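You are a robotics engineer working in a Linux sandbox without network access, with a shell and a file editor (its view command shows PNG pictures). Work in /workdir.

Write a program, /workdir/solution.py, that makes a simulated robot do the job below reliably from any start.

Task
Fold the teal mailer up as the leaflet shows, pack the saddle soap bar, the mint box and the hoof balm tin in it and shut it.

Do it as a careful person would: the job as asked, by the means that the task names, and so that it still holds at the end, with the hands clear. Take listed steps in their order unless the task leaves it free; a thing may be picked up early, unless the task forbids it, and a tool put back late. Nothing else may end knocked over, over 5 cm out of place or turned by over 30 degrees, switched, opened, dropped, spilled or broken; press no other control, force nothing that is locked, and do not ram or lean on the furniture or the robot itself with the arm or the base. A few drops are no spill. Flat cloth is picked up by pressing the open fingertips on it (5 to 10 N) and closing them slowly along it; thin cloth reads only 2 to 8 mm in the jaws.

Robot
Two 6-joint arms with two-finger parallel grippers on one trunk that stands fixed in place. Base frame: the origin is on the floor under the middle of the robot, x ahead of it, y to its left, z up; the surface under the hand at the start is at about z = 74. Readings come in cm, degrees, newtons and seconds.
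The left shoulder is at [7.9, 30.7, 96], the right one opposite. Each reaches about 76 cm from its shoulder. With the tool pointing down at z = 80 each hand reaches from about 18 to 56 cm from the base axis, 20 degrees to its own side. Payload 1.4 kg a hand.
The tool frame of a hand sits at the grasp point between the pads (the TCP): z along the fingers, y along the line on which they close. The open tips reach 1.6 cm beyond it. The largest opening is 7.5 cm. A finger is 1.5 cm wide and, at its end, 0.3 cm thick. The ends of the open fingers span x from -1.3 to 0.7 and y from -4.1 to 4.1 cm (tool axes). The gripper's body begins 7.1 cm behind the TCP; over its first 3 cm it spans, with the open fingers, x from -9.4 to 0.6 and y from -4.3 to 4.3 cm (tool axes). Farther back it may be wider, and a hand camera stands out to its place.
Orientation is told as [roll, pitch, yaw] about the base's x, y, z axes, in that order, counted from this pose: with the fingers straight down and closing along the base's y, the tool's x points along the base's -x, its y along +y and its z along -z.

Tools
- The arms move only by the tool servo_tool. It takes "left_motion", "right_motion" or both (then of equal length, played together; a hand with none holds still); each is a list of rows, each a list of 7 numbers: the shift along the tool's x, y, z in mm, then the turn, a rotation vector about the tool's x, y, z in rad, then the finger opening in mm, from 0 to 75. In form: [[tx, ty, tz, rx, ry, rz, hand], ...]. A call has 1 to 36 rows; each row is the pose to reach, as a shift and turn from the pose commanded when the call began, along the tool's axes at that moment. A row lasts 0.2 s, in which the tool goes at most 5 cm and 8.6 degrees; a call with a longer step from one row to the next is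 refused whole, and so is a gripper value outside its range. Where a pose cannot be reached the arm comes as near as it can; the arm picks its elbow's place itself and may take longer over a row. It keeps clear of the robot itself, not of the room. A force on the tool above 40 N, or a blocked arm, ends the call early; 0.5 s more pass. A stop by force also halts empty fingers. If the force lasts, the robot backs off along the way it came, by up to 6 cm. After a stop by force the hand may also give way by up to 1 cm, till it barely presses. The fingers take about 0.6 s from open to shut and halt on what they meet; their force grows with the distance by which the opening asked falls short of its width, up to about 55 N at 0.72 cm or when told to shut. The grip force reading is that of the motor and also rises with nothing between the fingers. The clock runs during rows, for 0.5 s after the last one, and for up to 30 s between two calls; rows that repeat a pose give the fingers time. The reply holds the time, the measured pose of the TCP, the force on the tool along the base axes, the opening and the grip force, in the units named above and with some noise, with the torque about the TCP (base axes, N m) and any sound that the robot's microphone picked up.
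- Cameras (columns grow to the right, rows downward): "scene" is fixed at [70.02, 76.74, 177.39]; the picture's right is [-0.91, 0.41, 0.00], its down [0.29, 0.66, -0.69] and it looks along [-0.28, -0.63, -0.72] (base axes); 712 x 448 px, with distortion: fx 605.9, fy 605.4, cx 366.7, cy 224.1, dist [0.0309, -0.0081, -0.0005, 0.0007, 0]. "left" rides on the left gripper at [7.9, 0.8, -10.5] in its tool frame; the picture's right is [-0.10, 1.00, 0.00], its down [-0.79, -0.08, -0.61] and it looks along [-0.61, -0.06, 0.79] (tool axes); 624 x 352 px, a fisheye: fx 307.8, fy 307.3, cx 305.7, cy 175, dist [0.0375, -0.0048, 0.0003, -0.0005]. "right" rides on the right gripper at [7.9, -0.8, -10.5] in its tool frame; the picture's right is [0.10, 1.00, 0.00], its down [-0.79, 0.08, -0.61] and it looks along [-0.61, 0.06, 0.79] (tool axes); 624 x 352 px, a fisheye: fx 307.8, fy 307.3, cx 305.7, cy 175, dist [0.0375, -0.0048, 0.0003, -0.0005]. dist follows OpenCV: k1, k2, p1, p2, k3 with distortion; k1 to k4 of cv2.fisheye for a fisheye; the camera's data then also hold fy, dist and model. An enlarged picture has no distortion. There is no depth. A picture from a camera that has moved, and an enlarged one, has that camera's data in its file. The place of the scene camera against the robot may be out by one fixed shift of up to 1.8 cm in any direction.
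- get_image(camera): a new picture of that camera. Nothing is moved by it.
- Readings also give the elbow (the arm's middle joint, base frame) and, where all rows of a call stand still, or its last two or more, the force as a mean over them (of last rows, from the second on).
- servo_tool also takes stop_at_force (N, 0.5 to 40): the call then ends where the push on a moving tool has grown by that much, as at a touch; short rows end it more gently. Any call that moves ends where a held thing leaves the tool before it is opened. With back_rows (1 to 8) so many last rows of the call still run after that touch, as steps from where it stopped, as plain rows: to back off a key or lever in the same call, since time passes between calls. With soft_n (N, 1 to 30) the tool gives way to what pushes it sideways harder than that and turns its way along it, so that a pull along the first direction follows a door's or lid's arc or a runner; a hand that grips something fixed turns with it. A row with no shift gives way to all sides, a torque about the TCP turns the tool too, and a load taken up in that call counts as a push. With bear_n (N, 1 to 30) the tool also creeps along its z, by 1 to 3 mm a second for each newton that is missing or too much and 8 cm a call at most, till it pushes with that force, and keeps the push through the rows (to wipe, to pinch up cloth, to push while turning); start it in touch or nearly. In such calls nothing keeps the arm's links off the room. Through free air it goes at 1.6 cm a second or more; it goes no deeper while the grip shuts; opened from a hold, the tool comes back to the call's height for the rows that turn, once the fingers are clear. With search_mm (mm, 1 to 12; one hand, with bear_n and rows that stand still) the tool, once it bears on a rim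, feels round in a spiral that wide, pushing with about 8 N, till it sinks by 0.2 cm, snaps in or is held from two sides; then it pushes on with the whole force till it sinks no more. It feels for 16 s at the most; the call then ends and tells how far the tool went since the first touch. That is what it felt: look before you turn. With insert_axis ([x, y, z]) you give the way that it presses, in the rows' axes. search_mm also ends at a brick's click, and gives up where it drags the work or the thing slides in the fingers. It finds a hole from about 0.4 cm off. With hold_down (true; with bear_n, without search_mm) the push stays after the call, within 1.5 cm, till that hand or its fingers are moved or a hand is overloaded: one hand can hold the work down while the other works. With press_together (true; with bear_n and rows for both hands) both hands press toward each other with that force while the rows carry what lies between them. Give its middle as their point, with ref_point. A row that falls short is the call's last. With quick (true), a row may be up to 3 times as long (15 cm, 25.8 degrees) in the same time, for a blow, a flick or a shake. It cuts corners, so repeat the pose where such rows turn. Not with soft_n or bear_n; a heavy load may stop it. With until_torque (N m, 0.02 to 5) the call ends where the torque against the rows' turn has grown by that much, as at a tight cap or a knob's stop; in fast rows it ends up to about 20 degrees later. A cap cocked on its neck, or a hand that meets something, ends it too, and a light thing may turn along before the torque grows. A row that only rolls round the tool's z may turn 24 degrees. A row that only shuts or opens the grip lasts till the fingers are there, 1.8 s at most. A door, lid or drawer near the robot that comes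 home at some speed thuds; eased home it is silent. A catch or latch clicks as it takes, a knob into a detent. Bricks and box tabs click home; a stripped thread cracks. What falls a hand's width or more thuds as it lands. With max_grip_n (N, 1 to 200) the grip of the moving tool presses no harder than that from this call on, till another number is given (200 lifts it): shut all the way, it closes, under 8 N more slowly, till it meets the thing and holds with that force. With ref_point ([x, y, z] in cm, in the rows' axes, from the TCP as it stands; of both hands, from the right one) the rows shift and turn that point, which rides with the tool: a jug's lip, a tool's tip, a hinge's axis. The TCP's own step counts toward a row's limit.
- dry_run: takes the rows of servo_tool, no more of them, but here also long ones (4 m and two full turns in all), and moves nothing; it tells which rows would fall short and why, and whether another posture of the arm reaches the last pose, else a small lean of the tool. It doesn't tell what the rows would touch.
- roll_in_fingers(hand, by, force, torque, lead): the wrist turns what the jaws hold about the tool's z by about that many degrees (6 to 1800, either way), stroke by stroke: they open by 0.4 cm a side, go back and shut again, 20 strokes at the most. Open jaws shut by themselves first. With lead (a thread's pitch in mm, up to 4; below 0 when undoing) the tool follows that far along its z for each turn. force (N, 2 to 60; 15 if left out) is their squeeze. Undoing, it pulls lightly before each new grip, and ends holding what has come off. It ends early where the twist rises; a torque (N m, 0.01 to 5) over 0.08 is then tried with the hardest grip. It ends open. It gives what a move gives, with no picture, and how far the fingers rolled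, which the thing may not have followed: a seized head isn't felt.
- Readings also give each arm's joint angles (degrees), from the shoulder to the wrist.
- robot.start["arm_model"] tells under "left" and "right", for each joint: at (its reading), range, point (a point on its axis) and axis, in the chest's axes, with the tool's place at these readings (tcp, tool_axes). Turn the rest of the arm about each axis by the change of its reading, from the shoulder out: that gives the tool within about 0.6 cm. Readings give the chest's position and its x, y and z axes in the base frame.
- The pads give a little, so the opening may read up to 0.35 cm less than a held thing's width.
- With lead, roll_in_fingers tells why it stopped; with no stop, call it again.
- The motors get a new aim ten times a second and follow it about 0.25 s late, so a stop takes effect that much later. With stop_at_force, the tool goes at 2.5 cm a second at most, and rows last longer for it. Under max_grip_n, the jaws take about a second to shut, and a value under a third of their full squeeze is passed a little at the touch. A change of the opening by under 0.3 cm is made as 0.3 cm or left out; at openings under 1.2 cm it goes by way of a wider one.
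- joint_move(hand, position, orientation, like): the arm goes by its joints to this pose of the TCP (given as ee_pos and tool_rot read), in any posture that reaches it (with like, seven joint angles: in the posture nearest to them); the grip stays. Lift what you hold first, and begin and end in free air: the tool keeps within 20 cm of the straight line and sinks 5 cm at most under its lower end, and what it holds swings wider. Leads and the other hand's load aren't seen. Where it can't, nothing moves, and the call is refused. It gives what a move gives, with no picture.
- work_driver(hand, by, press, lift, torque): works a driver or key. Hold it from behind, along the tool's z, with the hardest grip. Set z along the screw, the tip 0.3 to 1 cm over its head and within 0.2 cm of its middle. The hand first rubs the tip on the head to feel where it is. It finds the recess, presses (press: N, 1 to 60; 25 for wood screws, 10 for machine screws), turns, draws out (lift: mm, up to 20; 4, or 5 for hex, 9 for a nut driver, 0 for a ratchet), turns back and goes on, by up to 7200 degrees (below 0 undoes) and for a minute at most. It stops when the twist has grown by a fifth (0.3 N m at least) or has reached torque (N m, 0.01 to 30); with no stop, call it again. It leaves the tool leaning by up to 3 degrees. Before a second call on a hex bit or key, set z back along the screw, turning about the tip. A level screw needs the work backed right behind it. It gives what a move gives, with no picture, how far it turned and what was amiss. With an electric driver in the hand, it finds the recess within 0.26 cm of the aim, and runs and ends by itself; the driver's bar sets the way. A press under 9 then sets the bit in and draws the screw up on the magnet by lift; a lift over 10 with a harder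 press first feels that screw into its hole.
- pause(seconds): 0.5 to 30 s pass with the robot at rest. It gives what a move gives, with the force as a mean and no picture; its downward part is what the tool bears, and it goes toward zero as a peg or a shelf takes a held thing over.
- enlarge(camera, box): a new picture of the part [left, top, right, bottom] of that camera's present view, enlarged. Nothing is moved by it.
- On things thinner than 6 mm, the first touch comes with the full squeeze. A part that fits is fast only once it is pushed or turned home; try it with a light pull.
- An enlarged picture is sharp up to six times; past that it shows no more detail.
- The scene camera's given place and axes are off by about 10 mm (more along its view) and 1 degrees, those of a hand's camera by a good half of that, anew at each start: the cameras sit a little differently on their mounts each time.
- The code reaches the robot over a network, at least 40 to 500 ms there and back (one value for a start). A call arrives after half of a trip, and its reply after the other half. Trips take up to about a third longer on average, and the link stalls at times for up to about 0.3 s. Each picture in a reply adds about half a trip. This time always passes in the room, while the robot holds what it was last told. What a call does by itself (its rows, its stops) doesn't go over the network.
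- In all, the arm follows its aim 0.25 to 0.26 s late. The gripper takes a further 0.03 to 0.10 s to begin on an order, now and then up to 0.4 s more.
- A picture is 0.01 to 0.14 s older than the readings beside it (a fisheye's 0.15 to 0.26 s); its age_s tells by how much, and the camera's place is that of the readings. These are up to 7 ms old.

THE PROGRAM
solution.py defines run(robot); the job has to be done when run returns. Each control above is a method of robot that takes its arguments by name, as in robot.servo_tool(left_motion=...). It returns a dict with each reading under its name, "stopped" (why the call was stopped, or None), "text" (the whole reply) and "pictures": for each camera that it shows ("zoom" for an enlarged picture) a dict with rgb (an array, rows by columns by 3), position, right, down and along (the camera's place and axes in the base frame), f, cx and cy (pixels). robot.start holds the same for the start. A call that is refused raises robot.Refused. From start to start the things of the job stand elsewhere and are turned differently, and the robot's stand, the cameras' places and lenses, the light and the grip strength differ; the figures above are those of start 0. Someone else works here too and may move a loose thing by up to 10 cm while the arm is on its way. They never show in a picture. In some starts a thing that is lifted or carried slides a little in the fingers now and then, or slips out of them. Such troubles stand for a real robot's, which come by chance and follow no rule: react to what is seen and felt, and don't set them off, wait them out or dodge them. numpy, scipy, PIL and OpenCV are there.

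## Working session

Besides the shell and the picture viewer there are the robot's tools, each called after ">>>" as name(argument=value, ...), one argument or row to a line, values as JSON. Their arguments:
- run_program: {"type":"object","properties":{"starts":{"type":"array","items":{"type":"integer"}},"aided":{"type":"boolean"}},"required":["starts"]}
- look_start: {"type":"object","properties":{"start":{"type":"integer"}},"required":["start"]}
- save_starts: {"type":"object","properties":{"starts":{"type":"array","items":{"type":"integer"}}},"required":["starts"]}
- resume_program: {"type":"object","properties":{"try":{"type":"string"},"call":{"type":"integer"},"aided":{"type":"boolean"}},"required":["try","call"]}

Start 0 reads:
time: 0.0
left_ee_pos: [29.62, 40.43, 95.15]
left_tool_rot: [0.0, 0.7, 0.4]
left_contact_force: [0.7, -0.1, 0.8]
left_torque: [-0.01, -0.03, 0.0]
left_finger_gap: 7.51
left_finger_force: 0.0
left_joint angles: [-20.3, 6.8, 0.0, 104.0, 69.8, 90.3, -19.9]
left_elbow: [10.81, 31.81, 122.2]
right_ee_pos: [29.75, -25.87, 97.86]
right_tool_rot: [0.5, -0.1, 0.2]
right_contact_force: [-0.9, 0.4, -0.7]
right_torque: [0.01, 0.02, -0.02]
right_finger_gap: 7.51
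right_finger_force: 0.0
right_joint angles: [8.1, 2.5, 0.0, 102.4, 75.0, 89.5, 7.9]
right_elbow: [9.09, -29.59, 122.39]
chest position: [-0.0, 0.0, 96.01]
chest axes: [[1.0, 0.0, 0.0], [0.0, 1.0, 0.0], [0.0, 0.0, 1.0]]
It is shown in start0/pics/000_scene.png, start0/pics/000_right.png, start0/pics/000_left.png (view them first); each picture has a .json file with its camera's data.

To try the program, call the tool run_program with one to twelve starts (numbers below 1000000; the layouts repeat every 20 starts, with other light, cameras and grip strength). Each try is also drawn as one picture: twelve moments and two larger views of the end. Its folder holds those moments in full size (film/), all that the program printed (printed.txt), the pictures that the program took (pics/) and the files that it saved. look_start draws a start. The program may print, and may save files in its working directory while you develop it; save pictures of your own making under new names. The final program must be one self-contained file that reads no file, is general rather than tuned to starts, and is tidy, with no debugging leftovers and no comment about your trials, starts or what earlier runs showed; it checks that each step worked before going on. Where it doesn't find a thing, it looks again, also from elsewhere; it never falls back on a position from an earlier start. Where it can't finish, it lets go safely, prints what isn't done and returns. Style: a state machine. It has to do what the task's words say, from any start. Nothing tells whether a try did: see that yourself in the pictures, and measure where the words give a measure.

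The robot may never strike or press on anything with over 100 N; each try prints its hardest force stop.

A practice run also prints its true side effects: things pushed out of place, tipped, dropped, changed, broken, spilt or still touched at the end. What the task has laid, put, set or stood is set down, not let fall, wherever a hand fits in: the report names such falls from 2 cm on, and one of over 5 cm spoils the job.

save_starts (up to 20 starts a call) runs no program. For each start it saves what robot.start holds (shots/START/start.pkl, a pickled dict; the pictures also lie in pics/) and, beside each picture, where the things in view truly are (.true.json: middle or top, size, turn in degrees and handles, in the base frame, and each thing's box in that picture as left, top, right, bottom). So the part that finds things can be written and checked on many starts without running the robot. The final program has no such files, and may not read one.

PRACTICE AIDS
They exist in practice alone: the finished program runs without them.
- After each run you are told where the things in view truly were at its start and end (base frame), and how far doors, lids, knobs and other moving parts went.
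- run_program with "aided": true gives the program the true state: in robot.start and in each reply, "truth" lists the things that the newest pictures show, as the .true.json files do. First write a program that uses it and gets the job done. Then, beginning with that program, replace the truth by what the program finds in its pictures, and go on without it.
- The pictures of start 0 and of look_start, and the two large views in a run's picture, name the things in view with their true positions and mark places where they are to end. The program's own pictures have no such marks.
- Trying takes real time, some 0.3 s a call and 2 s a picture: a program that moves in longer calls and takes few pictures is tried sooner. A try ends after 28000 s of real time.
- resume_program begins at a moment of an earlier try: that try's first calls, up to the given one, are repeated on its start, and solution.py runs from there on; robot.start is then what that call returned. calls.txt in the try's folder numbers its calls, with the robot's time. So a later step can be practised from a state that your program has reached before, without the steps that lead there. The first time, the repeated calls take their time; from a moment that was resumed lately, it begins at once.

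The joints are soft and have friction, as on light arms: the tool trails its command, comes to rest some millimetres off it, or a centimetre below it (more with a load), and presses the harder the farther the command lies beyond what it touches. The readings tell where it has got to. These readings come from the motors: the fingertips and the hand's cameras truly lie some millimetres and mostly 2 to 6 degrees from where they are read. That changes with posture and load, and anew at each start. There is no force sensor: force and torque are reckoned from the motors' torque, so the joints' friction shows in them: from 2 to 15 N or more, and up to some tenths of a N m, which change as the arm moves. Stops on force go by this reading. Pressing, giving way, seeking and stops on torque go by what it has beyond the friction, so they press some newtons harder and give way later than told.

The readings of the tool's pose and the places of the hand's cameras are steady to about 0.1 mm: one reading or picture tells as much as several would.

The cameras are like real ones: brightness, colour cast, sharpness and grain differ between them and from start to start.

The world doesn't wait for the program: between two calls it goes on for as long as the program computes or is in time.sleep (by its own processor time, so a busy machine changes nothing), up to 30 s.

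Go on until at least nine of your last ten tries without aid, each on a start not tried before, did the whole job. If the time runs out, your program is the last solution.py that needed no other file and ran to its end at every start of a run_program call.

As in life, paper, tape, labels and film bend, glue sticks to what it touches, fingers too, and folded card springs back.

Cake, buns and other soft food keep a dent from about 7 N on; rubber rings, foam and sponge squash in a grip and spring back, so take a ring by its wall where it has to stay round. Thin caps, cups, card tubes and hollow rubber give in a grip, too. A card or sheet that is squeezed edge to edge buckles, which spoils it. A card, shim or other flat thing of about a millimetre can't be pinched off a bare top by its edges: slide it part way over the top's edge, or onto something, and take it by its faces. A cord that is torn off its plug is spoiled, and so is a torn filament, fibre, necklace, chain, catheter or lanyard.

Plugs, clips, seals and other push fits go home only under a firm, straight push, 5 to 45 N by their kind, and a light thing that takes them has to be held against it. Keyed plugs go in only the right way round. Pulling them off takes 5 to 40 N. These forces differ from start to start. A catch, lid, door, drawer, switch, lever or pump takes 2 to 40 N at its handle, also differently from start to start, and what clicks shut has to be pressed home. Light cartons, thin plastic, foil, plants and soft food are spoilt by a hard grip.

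```bash
cd /workdir; ls -laR . | head -50; cat start0/pics/*.json; nproc; free -g; python3 --version; pip list 2>/dev/null | head -80
```

```text
.:
total 16
drwxr-xr-x  4 agent agent 4096 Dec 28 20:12 .
drwxr-xr-x 22 root  root  4096 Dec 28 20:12 ..
drwxr-xr-x  2 agent agent 4096 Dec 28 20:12 pics
drwxr-xr-x  3 agent agent 4096 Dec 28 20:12 start0

./pics:
total 8
drwxr-xr-x 2 agent agent 4096 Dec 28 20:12 .
drwxr-xr-x 4 agent agent 4096 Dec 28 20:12 ..

./start0:
total 12
drwxr-xr-x 3 agent agent 4096 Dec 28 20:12 .
drwxr-xr-x 4 agent agent 4096 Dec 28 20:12 ..
drwxr-xr-x 2 agent agent 4096 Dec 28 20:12 pics

./start0/pics:
total 1200
drwxr-xr-x 2 agent agent   4096 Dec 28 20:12 .
drwxr-xr-x 3 agent agent   4096 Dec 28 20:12 ..
-rw-r--r-- 1 agent agent    275 Jan  1  1970 000_left.json
-rw-r--r-- 1 agent agent 341711 Jan  1  1970 000_left.png
-rw-r--r-- 1 agent agent    272 Jan  1  1970 000_right.json
-rw-r--r-- 1 agent agent 368967 Jan  1  1970 000_right.png
-rw-r--r-- 1 agent agent    275 Jan  1  1970 000_scene.json
-rw-r--r-- 1 agent agent 490472 Jan  1  1970 000_scene.png
{"position": [21.88, 41.17, 105.73], "right": [0.0918, 0.9958, -0.0018], "down": [0.7946, -0.0722, 0.6028], "along": [0.6001, -0.0568, -0.7978], "f": 307.8, "cx": 305.7, "cy": 175.0, "fy": 307.3, "dist": [0.0375, -0.0048, 0.0003, -0.0005], "model": "fisheye", "age_s": 0.195}{"position": [21.78, -26.75, 108.37], "right": [-0.101, 0.9949, 0.0081], "down": [0.7855, 0.0747, 0.6143], "along": [0.6105, 0.0684, -0.789], "f": 307.8, "cx": 305.7, "cy": 175.0, "fy": 307.3, "dist": [0.0375, -0.0048, 0.0003, -0.0005], "model": "fisheye", "age_s": 0.217}{"position": [70.02, 76.74, 177.39], "right": [-0.9127, 0.4086, 0.0], "down": [0.2943, 0.6573, -0.6938], "along": [-0.2835, -0.6332, -0.7202], "f": 605.9, "cx":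 366.7, "cy": 224.1, "fy": 605.4, "dist": [0.0309, -0.0081, -0.0005, 0.0007, 0], "model": "radial", "age_s": 0.113}2
               total        used        free      shared  buff/cache   available
Mem:               3           0           3           0           0           3
Swap:              0           0           0
Python 3.13.15
```

View /workdir/start0/pics/000_scene.png

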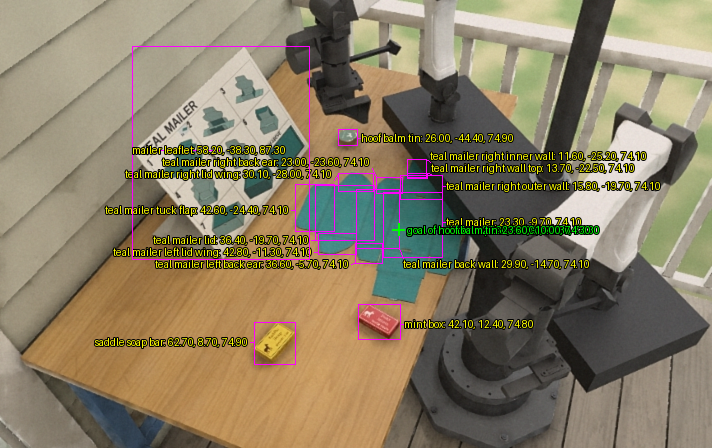

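View /workdir/start0/pics/000_right.png

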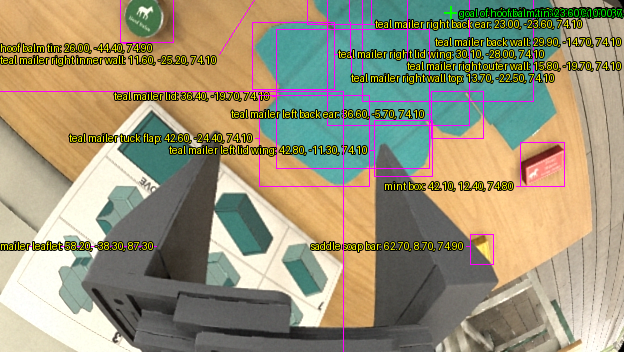

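View /workdir/start0/pics/000_left.png

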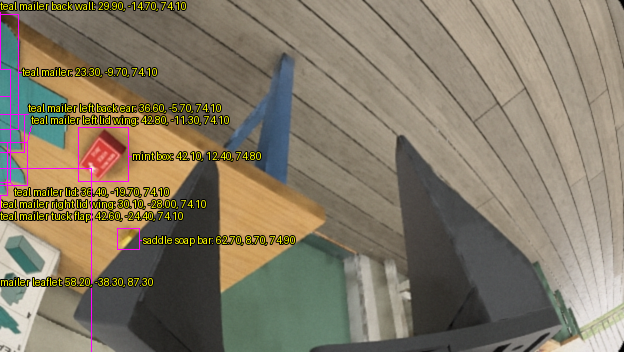

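>>> save_starts(
  starts=[0,1,2,3,4,5,6,7,8,9,10,11,12,13,14,15,16,17,18,19],
)

```text
shots/0: start.pkl, pics/000_scene.true.json, pics/000_right.true.json, pics/000_left.true.json
shots/1: start.pkl, pics/000_scene.true.json, pics/000_right.true.json, pics/000_left.true.json
shots/2: start.pkl, pics/000_scene.true.json, pics/000_right.true.json, pics/000_left.true.json
shots/3: start.pkl, pics/000_scene.true.json, pics/000_right.true.json, pics/000_left.true.json
shots/4: start.pkl, pics/000_scene.true.json, pics/000_right.true.json, pics/000_left.true.json
shots/5: start.pkl, pics/000_scene.true.json, pics/000_right.true.json, pics/000_left.true.json
shots/6: start.pkl, pics/000_scene.true.json, pics/000_right.true.json, pics/000_left.true.json
shots/7: start.pkl, pics/000_scene.true.json, pics/000_right.true.json, pics/000_left.true.json
shots/8: start.pkl, pics/000_scene.true.json, pics/000_right.true.json, pics/000_left.true.json
shots/9: start.pkl, pics/000_scene.true.json, pics/000_right.true.json, pics/000_left.true.json
shots/10: start.pkl, pics/000_scene.true.json, pics/000_right.true.json, pics/000_left.true.json
shots/11: start.pkl, pics/000_scene.true.json, pics/000_right.true.json, pics/000_left.true.json
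shots/12: start.pkl, pics/000_scene.true.json, pics/000_right.true.json, pics/000_left.true.json
shots/13: start.pkl, pics/000_scene.true.json, pics/000_right.true.json, pics/000_left.true.json
shots/14: start.pkl, pics/000_scene.true.json, pics/000_right.true.json, pics/000_left.true.json
shots/15: start.pkl, pics/000_scene.true.json, pics/000_right.true.json, pics/000_left.true.json
shots/16: start.pkl, pics/000_scene.true.json, pics/000_right.true.json, pics/000_left.true.json
shots/17: start.pkl, pics/000_scene.true.json, pics/000_right.true.json, pics/000_left.true.json
shots/18: start.pkl, pics/000_scene.true.json, pics/000_right.true.json, pics/000_left.true.json
shots/19: start.pkl, pics/000_scene.true.json, pics/000_right.true.json, pics/000_left.true.json
```

```bash
cd /workdir; python3 -c "
import numpy, scipy, cv2, PIL
print(numpy.__version__, scipy.__version__, cv2.__version__, PIL.__version__)
"; python3 -c "import matplotlib; print(matplotlib.__version__)"; python3 -c "import mujoco"; which gcc g++ ffmpeg
```

```text
2.3.5 1.16.1 4.12.0 12.3.0Traceback (most recent call last):
  File "<string>", line 1, in <module>
    import matplotlib; print(matplotlib.__version__)
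    ^^^^^^^^^^^^^^^^^
ModuleNotFoundError: No module named 'matplotlib'
which: no gcc in (/usr/local/sbin:/usr/local/bin:/usr/sbin:/usr/bin:/sbin:/bin)
which: no g++ in (/usr/local/sbin:/usr/local/bin:/usr/sbin:/usr/bin:/sbin:/bin)
which: no ffmpeg in (/usr/local/sbin:/usr/local/bin:/usr/sbin:/usr/bin:/sbin:/bin)
```

```bash
cd /workdir; python3 -c "import mujoco; print(mujoco.__version__)"; ls shots/0 shots/0/pics; python3 -c "
import json
for c in ['scene','right','left']:
    d=json.load(open(f'shots/0/pics/000_{c}.true.json'))
    print(c, type(d))
    if isinstance(d,dict):
        for k,v in d.items():
            if isinstance(v,list):
                print(k)
                for x in v: print('  ',x)
            else: print(k,v)
    else:
        for x in d: print('  ',x)
"
python3 -c "
import pickle
d=pickle.load(open('shots/0/start.pkl','rb'))
for k,v in d.items():
    if k=='pictures':
        for c,p in v.items(): print(c,{a:(b if a!='rgb' else b.shape) for a,b in p.items()})
    else: print(k,':',v)
"
```

```text
3.10.0
shots/0:
pics
start.pkl

shots/0/pics:
000_left.json
000_left.png
000_left.true.json
000_right.json
000_right.png
000_right.true.json
000_scene.json
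000_scene.png
000_scene.true.json
scene <class 'dict'>
time_s 0.0
things
   {'name': 'teal mailer', 'centre': [23.3, -9.7, 74.1], 'size': [18.6, 10.3, 0.3], 'yaw': -127.0, 'tilt': 0, 'foot_top_z': [74.0, 74.3], 'box': [383, 192, 442, 257]}
   {'name': 'saddle soap bar', 'centre': [62.7, 8.7, 74.9], 'size': [7.2, 4.4, 1.8], 'yaw': -147.0, 'tilt': 0, 'foot_top_z': [74.0, 75.8], 'box': [254, 322, 295, 364]}
   {'name': 'teal mailer inside', 'top': [23.6, -10.0, 74.3], 'size': [14.2, 7.6], 'yaw': -127.0}
   {'name': 'mint box', 'centre': [42.1, 12.4, 74.8], 'size': [7.6, 4.0, 1.7], 'yaw': 122.0, 'tilt': 0, 'foot_top_z': [74.0, 75.7], 'box': [358, 304, 400, 339]}
   {'name': 'hoof balm tin', 'centre': [26.0, -44.4, 74.9], 'size': [5.0, 5.0, 1.8], 'yaw': 56.0, 'tilt': 0, 'foot_top_z': [74.0, 75.8], 'box': [338, 129, 357, 145]}
   {'name': 'teal mailer right lid wing', 'centre': [30.1, -28.0, 74.1], 'handles': [[29.4, -30.4, 74.1]], 'moves': 'turns', 'axis': [-0.8, 0.6, 0.0], 'pivot': [31.3, -26.1, 74.1], 'now': 0.0, 'shut_open': [90.0, 0.0], 'box': [338, 173, 373, 191]}
   {'name': 'teal mailer right back ear', 'centre': [23.0, -23.6, 74.1], 'handles': [[21.7, -24.7, 74.1]], 'moves': 'turns', 'axis': [-0.8, 0.6, 0.0], 'pivot': [24.6, -21.9, 74.1], 'now': 0.0, 'shut_open': [90.0, 0.0], 'box': [376, 177, 402, 193]}
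   {'name': 'teal mailer lid', 'centre': [36.4, -19.7, 74.1], 'moves': 'turns', 'axis': [-0.6, -0.8, 0.0], 'pivot': [32.4, -16.6, 74.1], 'now': -0.0, 'shut_open': [90.0, 0.0], 'box': [315, 185, 374, 240]}
   {'name': 'teal mailer back wall', 'centre': [29.9, -14.7, 74.1], 'moves': 'turns', 'axis': [-0.6, -0.8, 0.0], 'pivot': [27.4, -12.8, 74.1], 'now': -0.0, 'shut_open': [90.0, 0.0], 'box': [356, 189, 399, 248]}
   {'name': 'teal mailer tuck flap', 'centre': [42.6, -24.4, 74.1], 'handles': [[44.2, -25.6, 74.1]], 'moves': 'turns', 'axis': [-0.6, -0.8, 0.0], 'pivot': [40.4, -22.7, 74.1], 'now': -0.0, 'shut_open': [90.0, 0.0], 'box': [295, 184, 334, 231]}
   {'name': 'teal mailer right outer wall', 'centre': [15.8, -19.7, 74.1], 'moves': 'turns', 'axis': [-0.8, 0.6, 0.0], 'pivot': [17.7, -17.1, 74.1], 'now': -0.0, 'shut_open': [90.0, 0.0], 'box': [400, 175, 442, 199]}
   {'name': 'teal mailer right wall top', 'centre': [13.7, -22.5, 74.1], 'moves': 'turns', 'axis': [-0.8, 0.6, 0.0], 'pivot': [13.9, -22.2, 74.1], 'now': -0.0, 'shut_open': [90.0, 0.0], 'box': [407, 173, 427, 178]}
   {'name': 'teal mailer right inner wall', 'centre': [11.6, -25.2, 74.1], 'handles': [[10.2, -27.0, 74.1]], 'moves': 'turns', 'axis': [-0.8, 0.6, 0.0], 'pivot': [13.5, -22.7, 74.1], 'now': -0.0, 'shut_open': [90.0, 0.0], 'box': [407, 159, 426, 177]}
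   {'name': 'teal mailer left lid wing', 'centre': [42.8, -11.3, 74.1], 'handles': [[44.9, -10.0, 74.1]], 'moves': 'turns', 'axis': [0.8, -0.6, 0.0], 'pivot': [41.2, -13.0, 74.1], 'now': 0.0, 'shut_open': [90.0, 0.0], 'box': [318, 233, 356, 254]}
   {'name': 'teal mailer left back ear', 'centre': [36.6, -5.7, 74.1], 'handles': [[37.3, -4.1, 74.1]], 'moves': 'turns', 'axis': [0.8, -0.6, 0.0], 'pivot': [35.4, -7.6, 74.1], 'now': 0.0, 'shut_open': [90.0, 0.0], 'box': [355, 243, 382, 263]}
   {'name': 'mailer leaflet', 'centre': [58.2, -38.3, 87.3], 'size': [42.0, 19.3, 26.5], 'yaw': -137.0, 'tilt': 0, 'foot_top_z': [74.0, 100.5], 'box': [132, 46, 309, 259]}
right <class 'dict'>
time_s 0.0
things
   {'name': 'teal mailer', 'centre': [23.3, -9.7, 74.1], 'size': [18.6, 10.3, 0.3], 'yaw': -127.0, 'tilt': 0, 'foot_top_z': [74.0, 74.3], 'box': [362, -77, 533, 101]}
   {'name': 'saddle soap bar', 'centre': [62.7, 8.7, 74.9], 'size': [7.2, 4.4, 1.8], 'yaw': -147.0, 'tilt': 0, 'foot_top_z': [74.0, 75.8], 'box': [470, 234, 493, 264]}
   {'name': 'teal mailer inside', 'top': [23.6, -10.0, 74.3], 'size': [14.2, 7.6], 'yaw': -127.0}
   {'name': 'mint box', 'centre': [42.1, 12.4, 74.8], 'size': [7.6, 4.0, 1.7], 'yaw': 122.0, 'tilt': 0, 'foot_top_z': [74.0, 75.7], 'box': [520, 142, 564, 186]}
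   {'name': 'hoof balm tin', 'centre': [26.0, -44.4, 74.9], 'size': [5.0, 5.0, 1.8], 'yaw': 56.0, 'tilt': 0, 'foot_top_z': [74.0, 75.8], 'box': [120, -11, 173, 42]}
   {'name': 'teal mailer right lid wing', 'centre': [30.1, -28.0, 74.1], 'handles': [[29.4, -30.4, 74.1]], 'moves': 'turns', 'axis': [-0.8, 0.6, 0.0], 'pivot': [31.3, -26.1, 74.1], 'now': 0.0, 'shut_open': [90.0, 0.0], 'box': [252, 22, 334, 89]}
   {'name': 'teal mailer right back ear', 'centre': [23.0, -23.6, 74.1], 'handles': [[21.7, -24.7, 74.1]], 'moves': 'turns', 'axis': [-0.8, 0.6, 0.0], 'pivot': [24.6, -21.9, 74.1], 'now': 0.0, 'shut_open': [90.0, 0.0], 'box': [307, -44, 371, 24]}
   {'name': 'teal mailer lid', 'centre': [36.4, -19.7, 74.1], 'moves': 'turns', 'axis': [-0.6, -0.8, 0.0], 'pivot': [32.4, -16.6, 74.1], 'now': -0.0, 'shut_open': [90.0, 0.0], 'box': [276, 29, 429, 168]}
   {'name': 'teal mailer back wall', 'centre': [29.9, -14.7, 74.1], 'moves': 'turns', 'axis': [-0.6, -0.8, 0.0], 'pivot': [27.4, -12.8, 74.1], 'now': -0.0, 'shut_open': [90.0, 0.0], 'box': [327, -20, 469, 125]}
   {'name': 'teal mailer tuck flap', 'centre': [42.6, -24.4, 74.1], 'handles': [[44.2, -25.6, 74.1]], 'moves': 'turns', 'axis': [-0.6, -0.8, 0.0], 'pivot': [40.4, -22.7, 74.1], 'now': -0.0, 'shut_open': [90.0, 0.0], 'box': [259, 95, 369, 186]}
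   {'name': 'teal mailer right outer wall', 'centre': [15.8, -19.7, 74.1], 'moves': 'turns', 'axis': [-0.8, 0.6, 0.0], 'pivot': [17.7, -17.1, 74.1], 'now': -0.0, 'shut_open': [90.0, 0.0], 'box': [320, -84, 432, -13]}
   {'name': 'teal mailer right wall top', 'centre': [13.7, -22.5, 74.1], 'moves': 'turns', 'axis': [-0.8, 0.6, 0.0], 'pivot': [13.9, -22.2, 74.1], 'now': -0.0, 'shut_open': [90.0, 0.0], 'box': [319, -85, 347, -62]}
   {'name': 'teal mailer right inner wall', 'centre': [11.6, -25.2, 74.1], 'handles': [[10.2, -27.0, 74.1]], 'moves': 'turns', 'axis': [-0.8, 0.6, 0.0], 'pivot': [13.5, -22.7, 74.1], 'now': -0.0, 'shut_open': [90.0, 0.0], 'box': [296, -87, 338, -66]}
   {'name': 'teal mailer left lid wing', 'centre': [42.8, -11.3, 74.1], 'handles': [[44.9, -10.0, 74.1]], 'moves': 'turns', 'axis': [0.8, -0.6, 0.0], 'pivot': [41.2, -13.0, 74.1], 'now': 0.0, 'shut_open': [90.0, 0.0], 'box': [374, 120, 432, 176]}
   {'name': 'teal mailer left back ear', 'centre': [36.6, -5.7, 74.1], 'handles': [[37.3, -4.1, 74.1]], 'moves': 'turns', 'axis': [0.8, -0.6, 0.0], 'pivot': [35.4, -7.6, 74.1], 'now': 0.0, 'shut_open': [90.0, 0.0], 'box': [431, 91, 483, 138]}
   {'name': 'mailer leaflet', 'centre': [58.2, -38.3, 87.3], 'size': [42.0, 19.3, 26.5], 'yaw': -137.0, 'tilt': 0, 'foot_top_z': [74.0, 100.5], 'box': [-13, 91, 343, 407]}
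left <class 'dict'>
time_s 0.0
things
   {'name': 'teal mailer', 'centre': [23.3, -9.7, 74.1], 'size': [18.6, 10.3, 0.3], 'yaw': -127.0, 'tilt': 0, 'foot_top_z': [74.0, 74.3], 'box': [-55, 14, 18, 129]}
   {'name': 'saddle soap bar', 'centre': [62.7, 8.7, 74.9], 'size': [7.2, 4.4, 1.8], 'yaw': -147.0, 'tilt': 0, 'foot_top_z': [74.0, 75.8], 'box': [117, 228, 139, 249]}
   {'name': 'teal mailer inside', 'top': [23.6, -10.0, 74.3], 'size': [14.2, 7.6], 'yaw': -127.0}
   {'name': 'mint box', 'centre': [42.1, 12.4, 74.8], 'size': [7.6, 4.0, 1.7], 'yaw': 122.0, 'tilt': 0, 'foot_top_z': [74.0, 75.7], 'box': [78, 127, 128, 181]}
   {'name': 'hoof balm tin', 'centre': [26.0, -44.4, 74.9], 'size': [5.0, 5.0, 1.8], 'yaw': 56.0, 'tilt': 0, 'foot_top_z': [74.0, 75.8]}
   {'name': 'teal mailer right lid wing', 'centre': [30.1, -28.0, 74.1], 'handles': [[29.4, -30.4, 74.1]], 'moves': 'turns', 'axis': [-0.8, 0.6, 0.0], 'pivot': [31.3, -26.1, 74.1], 'now': 0.0, 'shut_open': [90.0, 0.0], 'box': [-57, 129, -50, 146]}
   {'name': 'teal mailer right back ear', 'centre': [23.0, -23.6, 74.1], 'handles': [[21.7, -24.7, 74.1]], 'moves': 'turns', 'axis': [-0.8, 0.6, 0.0], 'pivot': [24.6, -21.9, 74.1], 'now': 0.0, 'shut_open': [90.0, 0.0]}
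   {'name': 'teal mailer lid', 'centre': [36.4, -19.7, 74.1], 'moves': 'turns', 'axis': [-0.6, -0.8, 0.0], 'pivot': [32.4, -16.6, 74.1], 'now': -0.0, 'shut_open': [90.0, 0.0], 'box': [-57, 96, 10, 182]}
   {'name': 'teal mailer back wall', 'centre': [29.9, -14.7, 74.1], 'moves': 'turns', 'axis': [-0.6, -0.8, 0.0], 'pivot': [27.4, -12.8, 74.1], 'now': -0.0, 'shut_open': [90.0, 0.0], 'box': [-57, 69, 10, 152]}
   {'name': 'teal mailer tuck flap', 'centre': [42.6, -24.4, 74.1], 'handles': [[44.2, -25.6, 74.1]], 'moves': 'turns', 'axis': [-0.6, -0.8, 0.0], 'pivot': [40.4, -22.7, 74.1], 'now': -0.0, 'shut_open': [90.0, 0.0], 'box': [-49, 142, 7, 195]}
   {'name': 'teal mailer right outer wall', 'centre': [15.8, -19.7, 74.1], 'moves': 'turns', 'axis': [-0.8, 0.6, 0.0], 'pivot': [17.7, -17.1, 74.1], 'now': -0.0, 'shut_open': [90.0, 0.0]}
   {'name': 'teal mailer right wall top', 'centre': [13.7, -22.5, 74.1], 'moves': 'turns', 'axis': [-0.8, 0.6, 0.0], 'pivot': [13.9, -22.2, 74.1], 'now': -0.0, 'shut_open': [90.0, 0.0]}
   {'name': 'teal mailer right inner wall', 'centre': [11.6, -25.2, 74.1], 'handles': [[10.2, -27.0, 74.1]], 'moves': 'turns', 'axis': [-0.8, 0.6, 0.0], 'pivot': [13.5, -22.7, 74.1], 'now': -0.0, 'shut_open': [90.0, 0.0]}
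   {'name': 'teal mailer left lid wing', 'centre': [42.8, -11.3, 74.1], 'handles': [[44.9, -10.0, 74.1]], 'moves': 'turns', 'axis': [0.8, -0.6, 0.0], 'pivot': [41.2, -13.0, 74.1], 'now': 0.0, 'shut_open': [90.0, 0.0], 'box': [-2, 142, 27, 185]}
   {'name': 'teal mailer left back ear', 'centre': [36.6, -5.7, 74.1], 'handles': [[37.3, -4.1, 74.1]], 'moves': 'turns', 'axis': [0.8, -0.6, 0.0], 'pivot': [35.4, -7.6, 74.1], 'now': 0.0, 'shut_open': [90.0, 0.0], 'box': [-4, 114, 24, 152]}
   {'name': 'mailer leaflet', 'centre': [58.2, -38.3, 87.3], 'size': [42.0, 19.3, 26.5], 'yaw': -137.0, 'tilt': 0, 'foot_top_z': [74.0, 100.5], 'box': [-57, 168, 91, 391]}
stopped : None
text : time: 0.0
left_ee_pos: [29.62, 40.43, 95.15]
left_tool_rot: [0.0, 0.7, 0.4]
left_contact_force: [0.7, -0.1, 0.8]
left_torque: [-0.01, -0.03, 0.0]
left_finger_gap: 7.51
left_finger_force: 0.0
left_joint angles: [-20.3, 6.8, 0.0, 104.0, 69.8, 90.3, -19.9]
left_elbow: [10.81, 31.81, 122.2]
right_ee_pos: [29.75, -25.87, 97.86]
right_tool_rot: [0.5, -0.1, 0.2]
right_contact_force: [-0.9, 0.4, -0.7]
right_torque: [0.01, 0.02, -0.02]
right_finger_gap: 7.51
right_finger_force: 0.0
right_joint angles: [8.1, 2.5, 0.0, 102.4, 75.0, 89.5, 7.9]
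right_elbow: [9.09, -29.59, 122.39]
chest position: [-0.0, 0.0, 96.01]
chest axes: [[1.0, 0.0, 0.0], [0.0, 1.0, 0.0], [0.0, 0.0, 1.0]]
time : 0.0
left_ee_pos : [29.62, 40.43, 95.15]
left_tool_rot : [0.0, 0.7, 0.4]
left_contact_force : [0.7, -0.1, 0.8]
left_torque : [-0.01, -0.03, 0.0]
left_finger_gap : 7.51
left_finger_force : 0.0
left_joint angles : [-20.3, 6.8, 0.0, 104.0, 69.8, 90.3, -19.9]
left_elbow : [10.81, 31.81, 122.2]
right_ee_pos : [29.75, -25.87, 97.86]
right_tool_rot : [0.5, -0.1, 0.2]
right_contact_force : [-0.9, 0.4, -0.7]
right_torque : [0.01, 0.02, -0.02]
right_finger_gap : 7.51
right_finger_force : 0.0
right_joint angles : [8.1, 2.5, 0.0, 102.4, 75.0, 89.5, 7.9]
right_elbow : [9.09, -29.59, 122.39]
chest position : [-0.0, 0.0, 96.01]
chest axes : [[1.0, 0.0, 0.0], [0.0, 1.0, 0.0], [0.0, 0.0, 1.0]]
scene {'position': array([ 70.02,  76.74, 177.39]), 'right': array([-0.9127,  0.4086,  0.    ]), 'down': array([ 0.2943,  0.6573, -0.6938]), 'along': array([-0.2835, -0.6332, -0.7202]), 'f': 605.9, 'cx': 366.7, 'cy': 224.1, 'fy': 605.4, 'dist': array([ 0.0309, -0.0081, -0.0005,  0.0007,  0.    ]), 'model': 'radial', 'age_s': 0.113, 'rgb': (448, 712, 3)}
right {'position': array([ 21.78, -26.75, 108.37]), 'right': array([-0.101 ,  0.9949,  0.0081]), 'down': array([0.7855, 0.0747, 0.6143]), 'along': array([ 0.6105,  0.0684, -0.789 ]), 'f': 307.8, 'cx': 305.7, 'cy': 175.0, 'fy': 307.3, 'dist': array([ 0.0375, -0.0048,  0.0003, -0.0005]), 'model': 'fisheye', 'age_s': 0.217, 'rgb': (352, 624, 3)}
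left {'position': array([ 21.88,  41.17, 105.73]), 'right': array([ 0.0918,  0.9958, -0.0018]), 'down': array([ 0.7946, -0.0722,  0.6028]), 'along': array([ 0.6001, -0.0568, -0.7978]), 'f': 307.8, 'cx': 305.7, 'cy': 175.0, 'fy': 307.3, 'dist': array([ 0.0375, -0.0048,  0.0003, -0.0005]), 'model': 'fisheye', 'age_s': 0.195, 'rgb': (352, 624, 3)}
arm_model : {'left': {'at': [-20.33, 6.82, 0.0, 103.99, 69.83, 90.26, -19.95], 'range': [[-148.0, 173.0], [-88.0, 118.0], [0.0, 0.0], [2.0, 175.0], [-88.0, 88.0], [2.0, 178.0], [-118.0, 118.0]], 'point': [[6.0, 30.0, -4.09], [7.88, 30.69, 0.0], [7.88, 30.69, 0.0], [10.82, 31.78, 26.21], [34.29, 40.48, 23.11], [37.92, 41.83, 15.67], [34.17, 40.45, 12.18]], 'axis': [[0.0, 0.0, -1.0], [-0.3475, 0.9377, 0.0], [0.0, 0.0, 0.0], [-0.3475, 0.9377, 0.0], [-0.3475, 0.9377, 0.0], [0.9376, 0.3474, -0.0113], [0.0121, -0.0003, 0.9999]], 'slides': [False, False, False, False, False, False, False], 'tcp': [29.61, 40.43, -0.86], 'tool_axes': [[-0.9999, -0.0067, 0.0121], [-0.0067, 1.0, 0.0004], [-0.0121, 0.0003, -0.9999]]}, 'right': {'at': [8.1, 2.48, 0.0, 102.39, 74.96, 89.49, 7.86], 'range': [[-148.0, 173.0], [-88.0, 118.0], [0.0, 0.0], [2.0, 175.0], [-88.0, 88.0], [2.0, 178.0], [-118.0, 118.0]], 'point': [[6.0, -30.0, -4.09], [7.98, -29.72, 0.0], [7.98, -29.72, 0.0], [9.11, -29.55, 26.38], [34.08, -26.0, 25.89], [38.01, -25.44, 18.5], [34.11, -25.97, 14.96]], 'axis': [[0.0, 0.0, 1.0], [-0.1409, 0.99, 0.0], [0.0, 0.0, 0.0], [-0.1409, 0.99, 0.0], [-0.1409, 0.99, 0.0], [-0.99, -0.1409, -0.0029], [0.0016, 0.0092, -1.0]], 'slides': [False, False, False, False, False, False, False], 'tcp': [29.73, -25.87, 1.85], 'tool_axes': [[-1.0, -0.0043, -0.0016], [-0.0043, 1.0, 0.0091], [0.0016, 0.0092, -1.0]]}}
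```

```bash
cd /workdir; mkdir -p dev view; cat > dev/montage.py <<'EOF'
import sys, cv2, numpy as np
def montage(files, out, cols=2, scale=1.0, labels=None):
    ims=[cv2.imread(f) if isinstance(f,str) else f for f in files]
    h=max(i.shape[0] for i in ims); w=max(i.shape[1] for i in ims)
    rows=(len(ims)+cols-1)//cols
    M=np.zeros((rows*h,cols*w,3),np.uint8)
    for k,i in enumerate(ims):
        r,c=divmod(k,cols)
        M[r*h:r*h+i.shape[0],c*w:c*w+i.shape[1]]=i
        lab=labels[k] if labels else (files[k][-30:] if isinstance(files[k],str) else str(k))
        cv2.putText(M,lab,(c*w+4,r*h+16),0,0.5,(0,0,0),3); cv2.putText(M,lab,(c*w+4,r*h+16),0,0.5,(255,255,255),1)
    if scale!=1: M=cv2.resize(M,None,fx=scale,fy=scale,interpolation=cv2.INTER_AREA if scale<1 else cv2.INTER_CUBIC)
    cv2.imwrite(out,M)
if __name__=='__main__':
    montage(sys.argv[4:],sys.argv[1],int(sys.argv[2]),float(sys.argv[3]))
EOF
python3 dev/montage.py view/a.png 3 0.9 $(for i in 0 1 2 3 4 5 6 7 8; do echo shots/$i/pics/000_scene.png; done)
python3 dev/montage.py view/b.png 3 0.9 $(for i in 9 10 11 12 13 14 15 16 17 18 19; do echo shots/$i/pics/000_scene.png; done)
python3 - <<'EOF'
import json,pickle
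for s in range(20):
    T={}
    for c in ['scene','right','left']:
        for t in json.load(open(f'shots/{s}/pics/000_{c}.true.json'))['things']: T.setdefault(t['name'],t)
    d=pickle.load(open(f'shots/{s}/start.pkl','rb'))
    print(s,'L',d['left_ee_pos'],'R',d['right_ee_pos'],'chest',d['chest position'],'cam',d['pictures']['scene']['position'], d['pictures']['scene']['rgb'].shape)
    for n,t in T.items():
        if 'moves' not in t: print('   ',n,t.get('centre',t.get('top')),t.get('size'),t.get('yaw'))
EOF
```

```text
0 L [29.62, 40.43, 95.15] R [29.75, -25.87, 97.86] chest [-0.0, 0.0, 96.01] cam [ 70.02  76.74 177.39] (448, 712, 3)
    teal mailer [23.3, -9.7, 74.1] [18.6, 10.3, 0.3] -127.0
    saddle soap bar [62.7, 8.7, 74.9] [7.2, 4.4, 1.8] -147.0
    teal mailer inside [23.6, -10.0, 74.3] [14.2, 7.6] -127.0
    mint box [42.1, 12.4, 74.8] [7.6, 4.0, 1.7] 122.0
    hoof balm tin [26.0, -44.4, 74.9] [5.0, 5.0, 1.8] 56.0
    mailer leaflet [58.2, -38.3, 87.3] [42.0, 19.3, 26.5] -137.0
1 L [30.71, 12.62, 95.12] R [29.99, -14.53, 97.48] chest [0.01, 0.02, 95.98] cam [  3.19 -71.53 130.58] (448, 712, 3)
    teal mailer [22.1, -4.3, 74.1] [18.6, 10.3, 0.3] -105.0
    saddle soap bar [38.5, 22.3, 74.9] [7.2, 4.4, 1.8] -6.0
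    teal mailer inside [22.5, -4.4, 74.3] [14.2, 7.6] -105.0
    mint box [20.4, 25.9, 74.8] [7.6, 4.0, 1.7] -141.0
    hoof balm tin [37.0, -32.6, 74.9] [5.0, 5.0, 1.8] 38.0
2 L [31.55, 29.6, 99.91] R [27.07, -1.28, 98.01] chest [0.02, 0.0, 96.01] cam [ 26.44  85.94 141.46] (448, 712, 3)
    teal mailer [34.2, 9.2, 74.1] [18.6, 10.3, 0.3] -88.0
    saddle soap bar [41.1, 51.0, 74.9] [7.2, 4.4, 1.8] 147.0
    teal mailer inside [34.6, 9.2, 74.3] [14.2, 7.6] -88.0
    mint box [48.9, 35.1, 74.8] [7.6, 4.0, 1.7] 125.0
    hoof balm tin [42.7, -18.8, 74.9] [5.0, 5.0, 1.8] -44.0
3 L [30.52, 13.01, 95.16] R [31.36, -10.79, 95.11] chest [0.0, -0.0, 96.0] cam [  5.88  68.26 139.69] (448, 712, 3)
    teal mailer [25.2, 0.0, 74.1] [18.6, 10.3, 0.3] -106.0
    saddle soap bar [54.7, 31.5, 74.9] [7.2, 4.4, 1.8] -75.0
    teal mailer inside [25.6, -0.1, 74.3] [14.2, 7.6] -106.0
    mint box [48.2, 19.9, 74.8] [7.6, 4.0, 1.7] 176.0
    hoof balm tin [27.1, -41.9, 74.9] [5.0, 5.0, 1.8] -137.0
4 L [35.53, 23.46, 95.02] R [31.62, -9.91, 95.13] chest [-0.01, 0.01, 95.99] cam [ 19.1  -58.78 151.01] (448, 712, 3)
    teal mailer [28.5, 1.9, 74.1] [18.6, 10.3, 0.3] -127.0
    saddle soap bar [53.1, 22.9, 74.9] [7.2, 4.4, 1.8] -68.0
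    teal mailer inside [28.8, 1.6, 74.3] [14.2, 7.6] -127.0
    mint box [24.1, 24.9, 74.8] [7.6, 4.0, 1.7] -44.0
    hoof balm tin [42.1, -35.9, 74.9] [5.0, 5.0, 1.8] -6.0
5 L [25.84, 30.06, 94.9] R [27.06, 0.4, 95.18] chest [0.01, 0.01, 96.0] cam [-12.9  102.43 160.14] (448, 712, 3)
    teal mailer [28.3, 13.3, 74.1] [18.6, 10.3, 0.3] -108.0
    saddle soap bar [25.3, 42.3, 74.9] [7.2, 4.4, 1.8] 120.0
    teal mailer inside [28.7, 13.2, 74.3] [14.2, 7.6] -108.0
    mint box [46.2, 44.2, 74.8] [7.6, 4.0, 1.7] 177.0
    hoof balm tin [38.7, -12.9, 74.9] [5.0, 5.0, 1.8] -73.0
6 L [29.35, 26.26, 94.96] R [27.04, -0.49, 95.18] chest [0.0, 0.01, 96.01] cam [ 21.01 107.31 175.06] (448, 712, 3)
    teal mailer [37.4, 12.2, 74.1] [18.6, 10.3, 0.3] -78.0
    saddle soap bar [50.7, 35.1, 74.9] [7.2, 4.4, 1.8] -104.0
    teal mailer inside [37.8, 12.3, 74.3] [14.2, 7.6] -78.0
    mint box [44.7, 51.2, 74.8] [7.6, 4.0, 1.7] -71.0
    hoof balm tin [58.2, -5.8, 74.9] [5.0, 5.0, 1.8] -14.0
7 L [31.75, 10.14, 97.2] R [31.31, -11.52, 95.09] chest [0.01, -0.02, 95.99] cam [   6.05 -109.17  169.05] (448, 712, 3)
    teal mailer [38.3, -1.0, 74.1] [18.6, 10.3, 0.3] -90.0
    saddle soap bar [64.7, 21.2, 74.9] [7.2, 4.4, 1.8] -48.0
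    teal mailer inside [38.7, -1.0, 74.3] [14.2, 7.6] -90.0
    mint box [52.5, 30.1, 74.8] [7.6, 4.0, 1.7] 78.0
    hoof balm tin [36.5, -51.7, 74.9] [5.0, 5.0, 1.8] 162.0
8 L [30.83, 12.39, 95.13] R [30.75, -12.67, 95.02] chest [0.01, -0.02, 96.01] cam [  9.39 -79.81 174.66] (448, 712, 3)
    teal mailer [35.4, -6.7, 74.1] [18.6, 10.3, 0.3] -123.0
    saddle soap bar [54.4, 21.2, 74.9] [7.2, 4.4, 1.8] -51.0
    teal mailer inside [35.7, -6.9, 74.3] [14.2, 7.6] -123.0
    mint box [29.9, 14.4, 74.8] [7.6, 4.0, 1.7] 143.0
    hoof balm tin [47.3, -35.0, 74.9] [5.0, 5.0, 1.8] -69.0
9 L [29.13, 16.45, 97.74] R [31.8, -10.07, 95.11] chest [0.02, -0.01, 95.98] cam [ 23.92  64.45 142.37] (448, 712, 3)
    teal mailer [38.8, -2.6, 74.1] [18.6, 10.3, 0.3] -107.0
    saddle soap bar [60.5, 23.1, 74.9] [7.2, 4.4, 1.8] -99.0
    teal mailer inside [39.2, -2.7, 74.3] [14.2, 7.6] -107.0
    mint box [33.8, 27.1, 74.8] [7.6, 4.0, 1.7] 114.0
    hoof balm tin [32.7, -38.5, 74.9] [5.0, 5.0, 1.8] -66.0
10 L [24.2, 48.75, 97.87] R [26.05, -7.4, 98.8] chest [0.01, 0.01, 96.01] cam [ -1.7  -77.81 162.93] (448, 712, 3)
    teal mailer [37.2, 0.3, 74.1] [18.6, 10.3, 0.3] -128.0
    saddle soap bar [48.9, 30.4, 74.9] [7.2, 4.4, 1.8] 56.0
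    teal mailer inside [37.5, 0.1, 74.3] [14.2, 7.6] -128.0
    mint box [60.0, 27.3, 74.8] [7.6, 4.0, 1.7] 177.0
    hoof balm tin [60.9, -21.6, 74.9] [5.0, 5.0, 1.8] 68.0
11 L [33.06, 21.71, 97.27] R [26.83, -3.27, 95.15] chest [0.01, 0.01, 96.01] cam [ 19.61  63.96 140.77] (448, 712, 3)
    teal mailer [31.3, 6.3, 74.1] [18.6, 10.3, 0.3] -56.0
    saddle soap bar [34.2, 30.8, 74.9] [7.2, 4.4, 1.8] 131.0
    teal mailer inside [31.7, 6.5, 74.3] [14.2, 7.6] -56.0
    mint box [54.5, 30.1, 74.8] [7.6, 4.0, 1.7] 165.0
    hoof balm tin [41.6, -27.8, 74.9] [5.0, 5.0, 1.8] -82.0
12 L [31.87, 9.38, 95.17] R [33.59, -20.57, 95.1] chest [-0.01, -0.01, 96.0] cam [ 11.63 -73.36 142.54] (448, 712, 3)
    teal mailer [38.3, -12.6, 74.1] [18.6, 10.3, 0.3] -62.0
    saddle soap bar [57.2, 18.7, 74.9] [7.2, 4.4, 1.8] -99.0
    teal mailer inside [38.7, -12.4, 74.3] [14.2, 7.6] -62.0
    mint box [29.7, 22.5, 74.8] [7.6, 4.0, 1.7] -146.0
    hoof balm tin [38.4, -44.5, 74.9] [5.0, 5.0, 1.8] 70.0
13 L [32.69, 52.24, 95.28] R [26.33, -46.15, 100.2] chest [-0.01, -0.01, 96.0] cam [ 10.82 -41.62 167.42] (448, 712, 3)
    teal mailer [46.1, -6.3, 74.1] [18.6, 10.3, 0.3] -85.0
    saddle soap bar [61.1, 27.3, 74.9] [7.2, 4.4, 1.8] 45.0
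    teal mailer inside [46.5, -6.3, 74.3] [14.2, 7.6] -85.0
    mint box [44.0, 29.5, 74.8] [7.6, 4.0, 1.7] -121.0
    hoof balm tin [54.3, -38.4, 74.9] [5.0, 5.0, 1.8] 53.0
14 L [34.35, 36.16, 97.1] R [27.06, 0.8, 95.17] chest [0.0, 0.01, 96.01] cam [ 18.81   8.55 180.58] (448, 712, 3)
    teal mailer [25.6, 11.7, 74.1] [18.6, 10.3, 0.3] -61.0
    saddle soap bar [40.1, 39.2, 74.9] [7.2, 4.4, 1.8] 44.0
    teal mailer inside [25.9, 11.9, 74.3] [14.2, 7.6] -61.0
    mint box [56.0, 42.5, 74.8] [7.6, 4.0, 1.7] -89.0
    hoof balm tin [21.3, -24.8, 74.9] [5.0, 5.0, 1.8] -38.0
15 L [35.08, 18.23, 95.07] R [30.75, -12.73, 97.18] chest [-0.0, 0.01, 96.0] cam [ 16.99  93.92 160.87] (448, 712, 3)
    teal mailer [41.1, -5.1, 74.1] [18.6, 10.3, 0.3] -107.0
    saddle soap bar [51.4, 27.9, 74.9] [7.2, 4.4, 1.8] -77.0
    teal mailer inside [41.5, -5.3, 74.3] [14.2, 7.6] -107.0
    mint box [31.2, 31.8, 74.8] [7.6, 4.0, 1.7] -25.0
    hoof balm tin [59.9, -30.1, 74.9] [5.0, 5.0, 1.8] 177.0
16 L [30.44, 25.18, 95.0] R [26.89, -2.54, 95.11] chest [-0.0, -0.01, 96.01] cam [ -1.14  12.   169.73] (448, 712, 3)
    teal mailer [29.5, 11.4, 74.1] [18.6, 10.3, 0.3] -124.0
    saddle soap bar [51.0, 24.5, 74.9] [7.2, 4.4, 1.8] 101.0
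    teal mailer inside [29.8, 11.2, 74.3] [14.2, 7.6] -124.0
    mint box [41.8, 37.1, 74.8] [7.6, 4.0, 1.7] -127.0
    hoof balm tin [41.0, -31.8, 74.9] [5.0, 5.0, 1.8] 4.0
17 L [23.88, 48.94, 97.7] R [32.2, -8.57, 95.1] chest [0.0, 0.0, 95.99] cam [ -29.95 -150.06  218.21] (448, 712, 3)
    teal mailer [41.3, 3.2, 74.1] [18.6, 10.3, 0.3] -95.0
    saddle soap bar [66.3, 24.6, 74.9] [7.2, 4.4, 1.8] -105.0
    teal mailer inside [41.7, 3.1, 74.3] [14.2, 7.6] -95.0
    mint box [42.4, 34.7, 74.8] [7.6, 4.0, 1.7] 145.0
    hoof balm tin [41.2, -30.2, 74.9] [5.0, 5.0, 1.8] -155.0
18 L [33.62, 20.83, 98.03] R [31.04, -11.85, 95.14] chest [0.01, -0.01, 96.0] cam [ 25.77 -66.81 134.13] (448, 712, 3)
    teal mailer [33.8, -4.7, 74.1] [18.6, 10.3, 0.3] -107.0
    saddle soap bar [42.0, 40.4, 74.9] [7.2, 4.4, 1.8] -2.0
    teal mailer inside [34.2, -4.8, 74.3] [14.2, 7.6] -107.0
    mint box [47.9, 28.2, 74.8] [7.6, 4.0, 1.7] 167.0
    hoof balm tin [42.9, -27.9, 74.9] [5.0, 5.0, 1.8] 173.0
19 L [29.75, 15.13, 99.4] R [30.88, -12.14, 99.79] chest [0.0, 0.01, 96.0] cam [ 19.05 -66.24 149.04] (448, 712, 3)
    teal mailer [31.1, -5.0, 74.1] [18.6, 10.3, 0.3] -55.0
    saddle soap bar [44.6, 19.3, 74.9] [7.2, 4.4, 1.8] 72.0
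    teal mailer inside [31.5, -4.8, 74.3] [14.2, 7.6] -55.0
    mint box [59.2, 32.8, 74.8] [7.6, 4.0, 1.7] 110.0
    hoof balm tin [45.3, -36.8, 74.9] [5.0, 5.0, 1.8] 26.0
```

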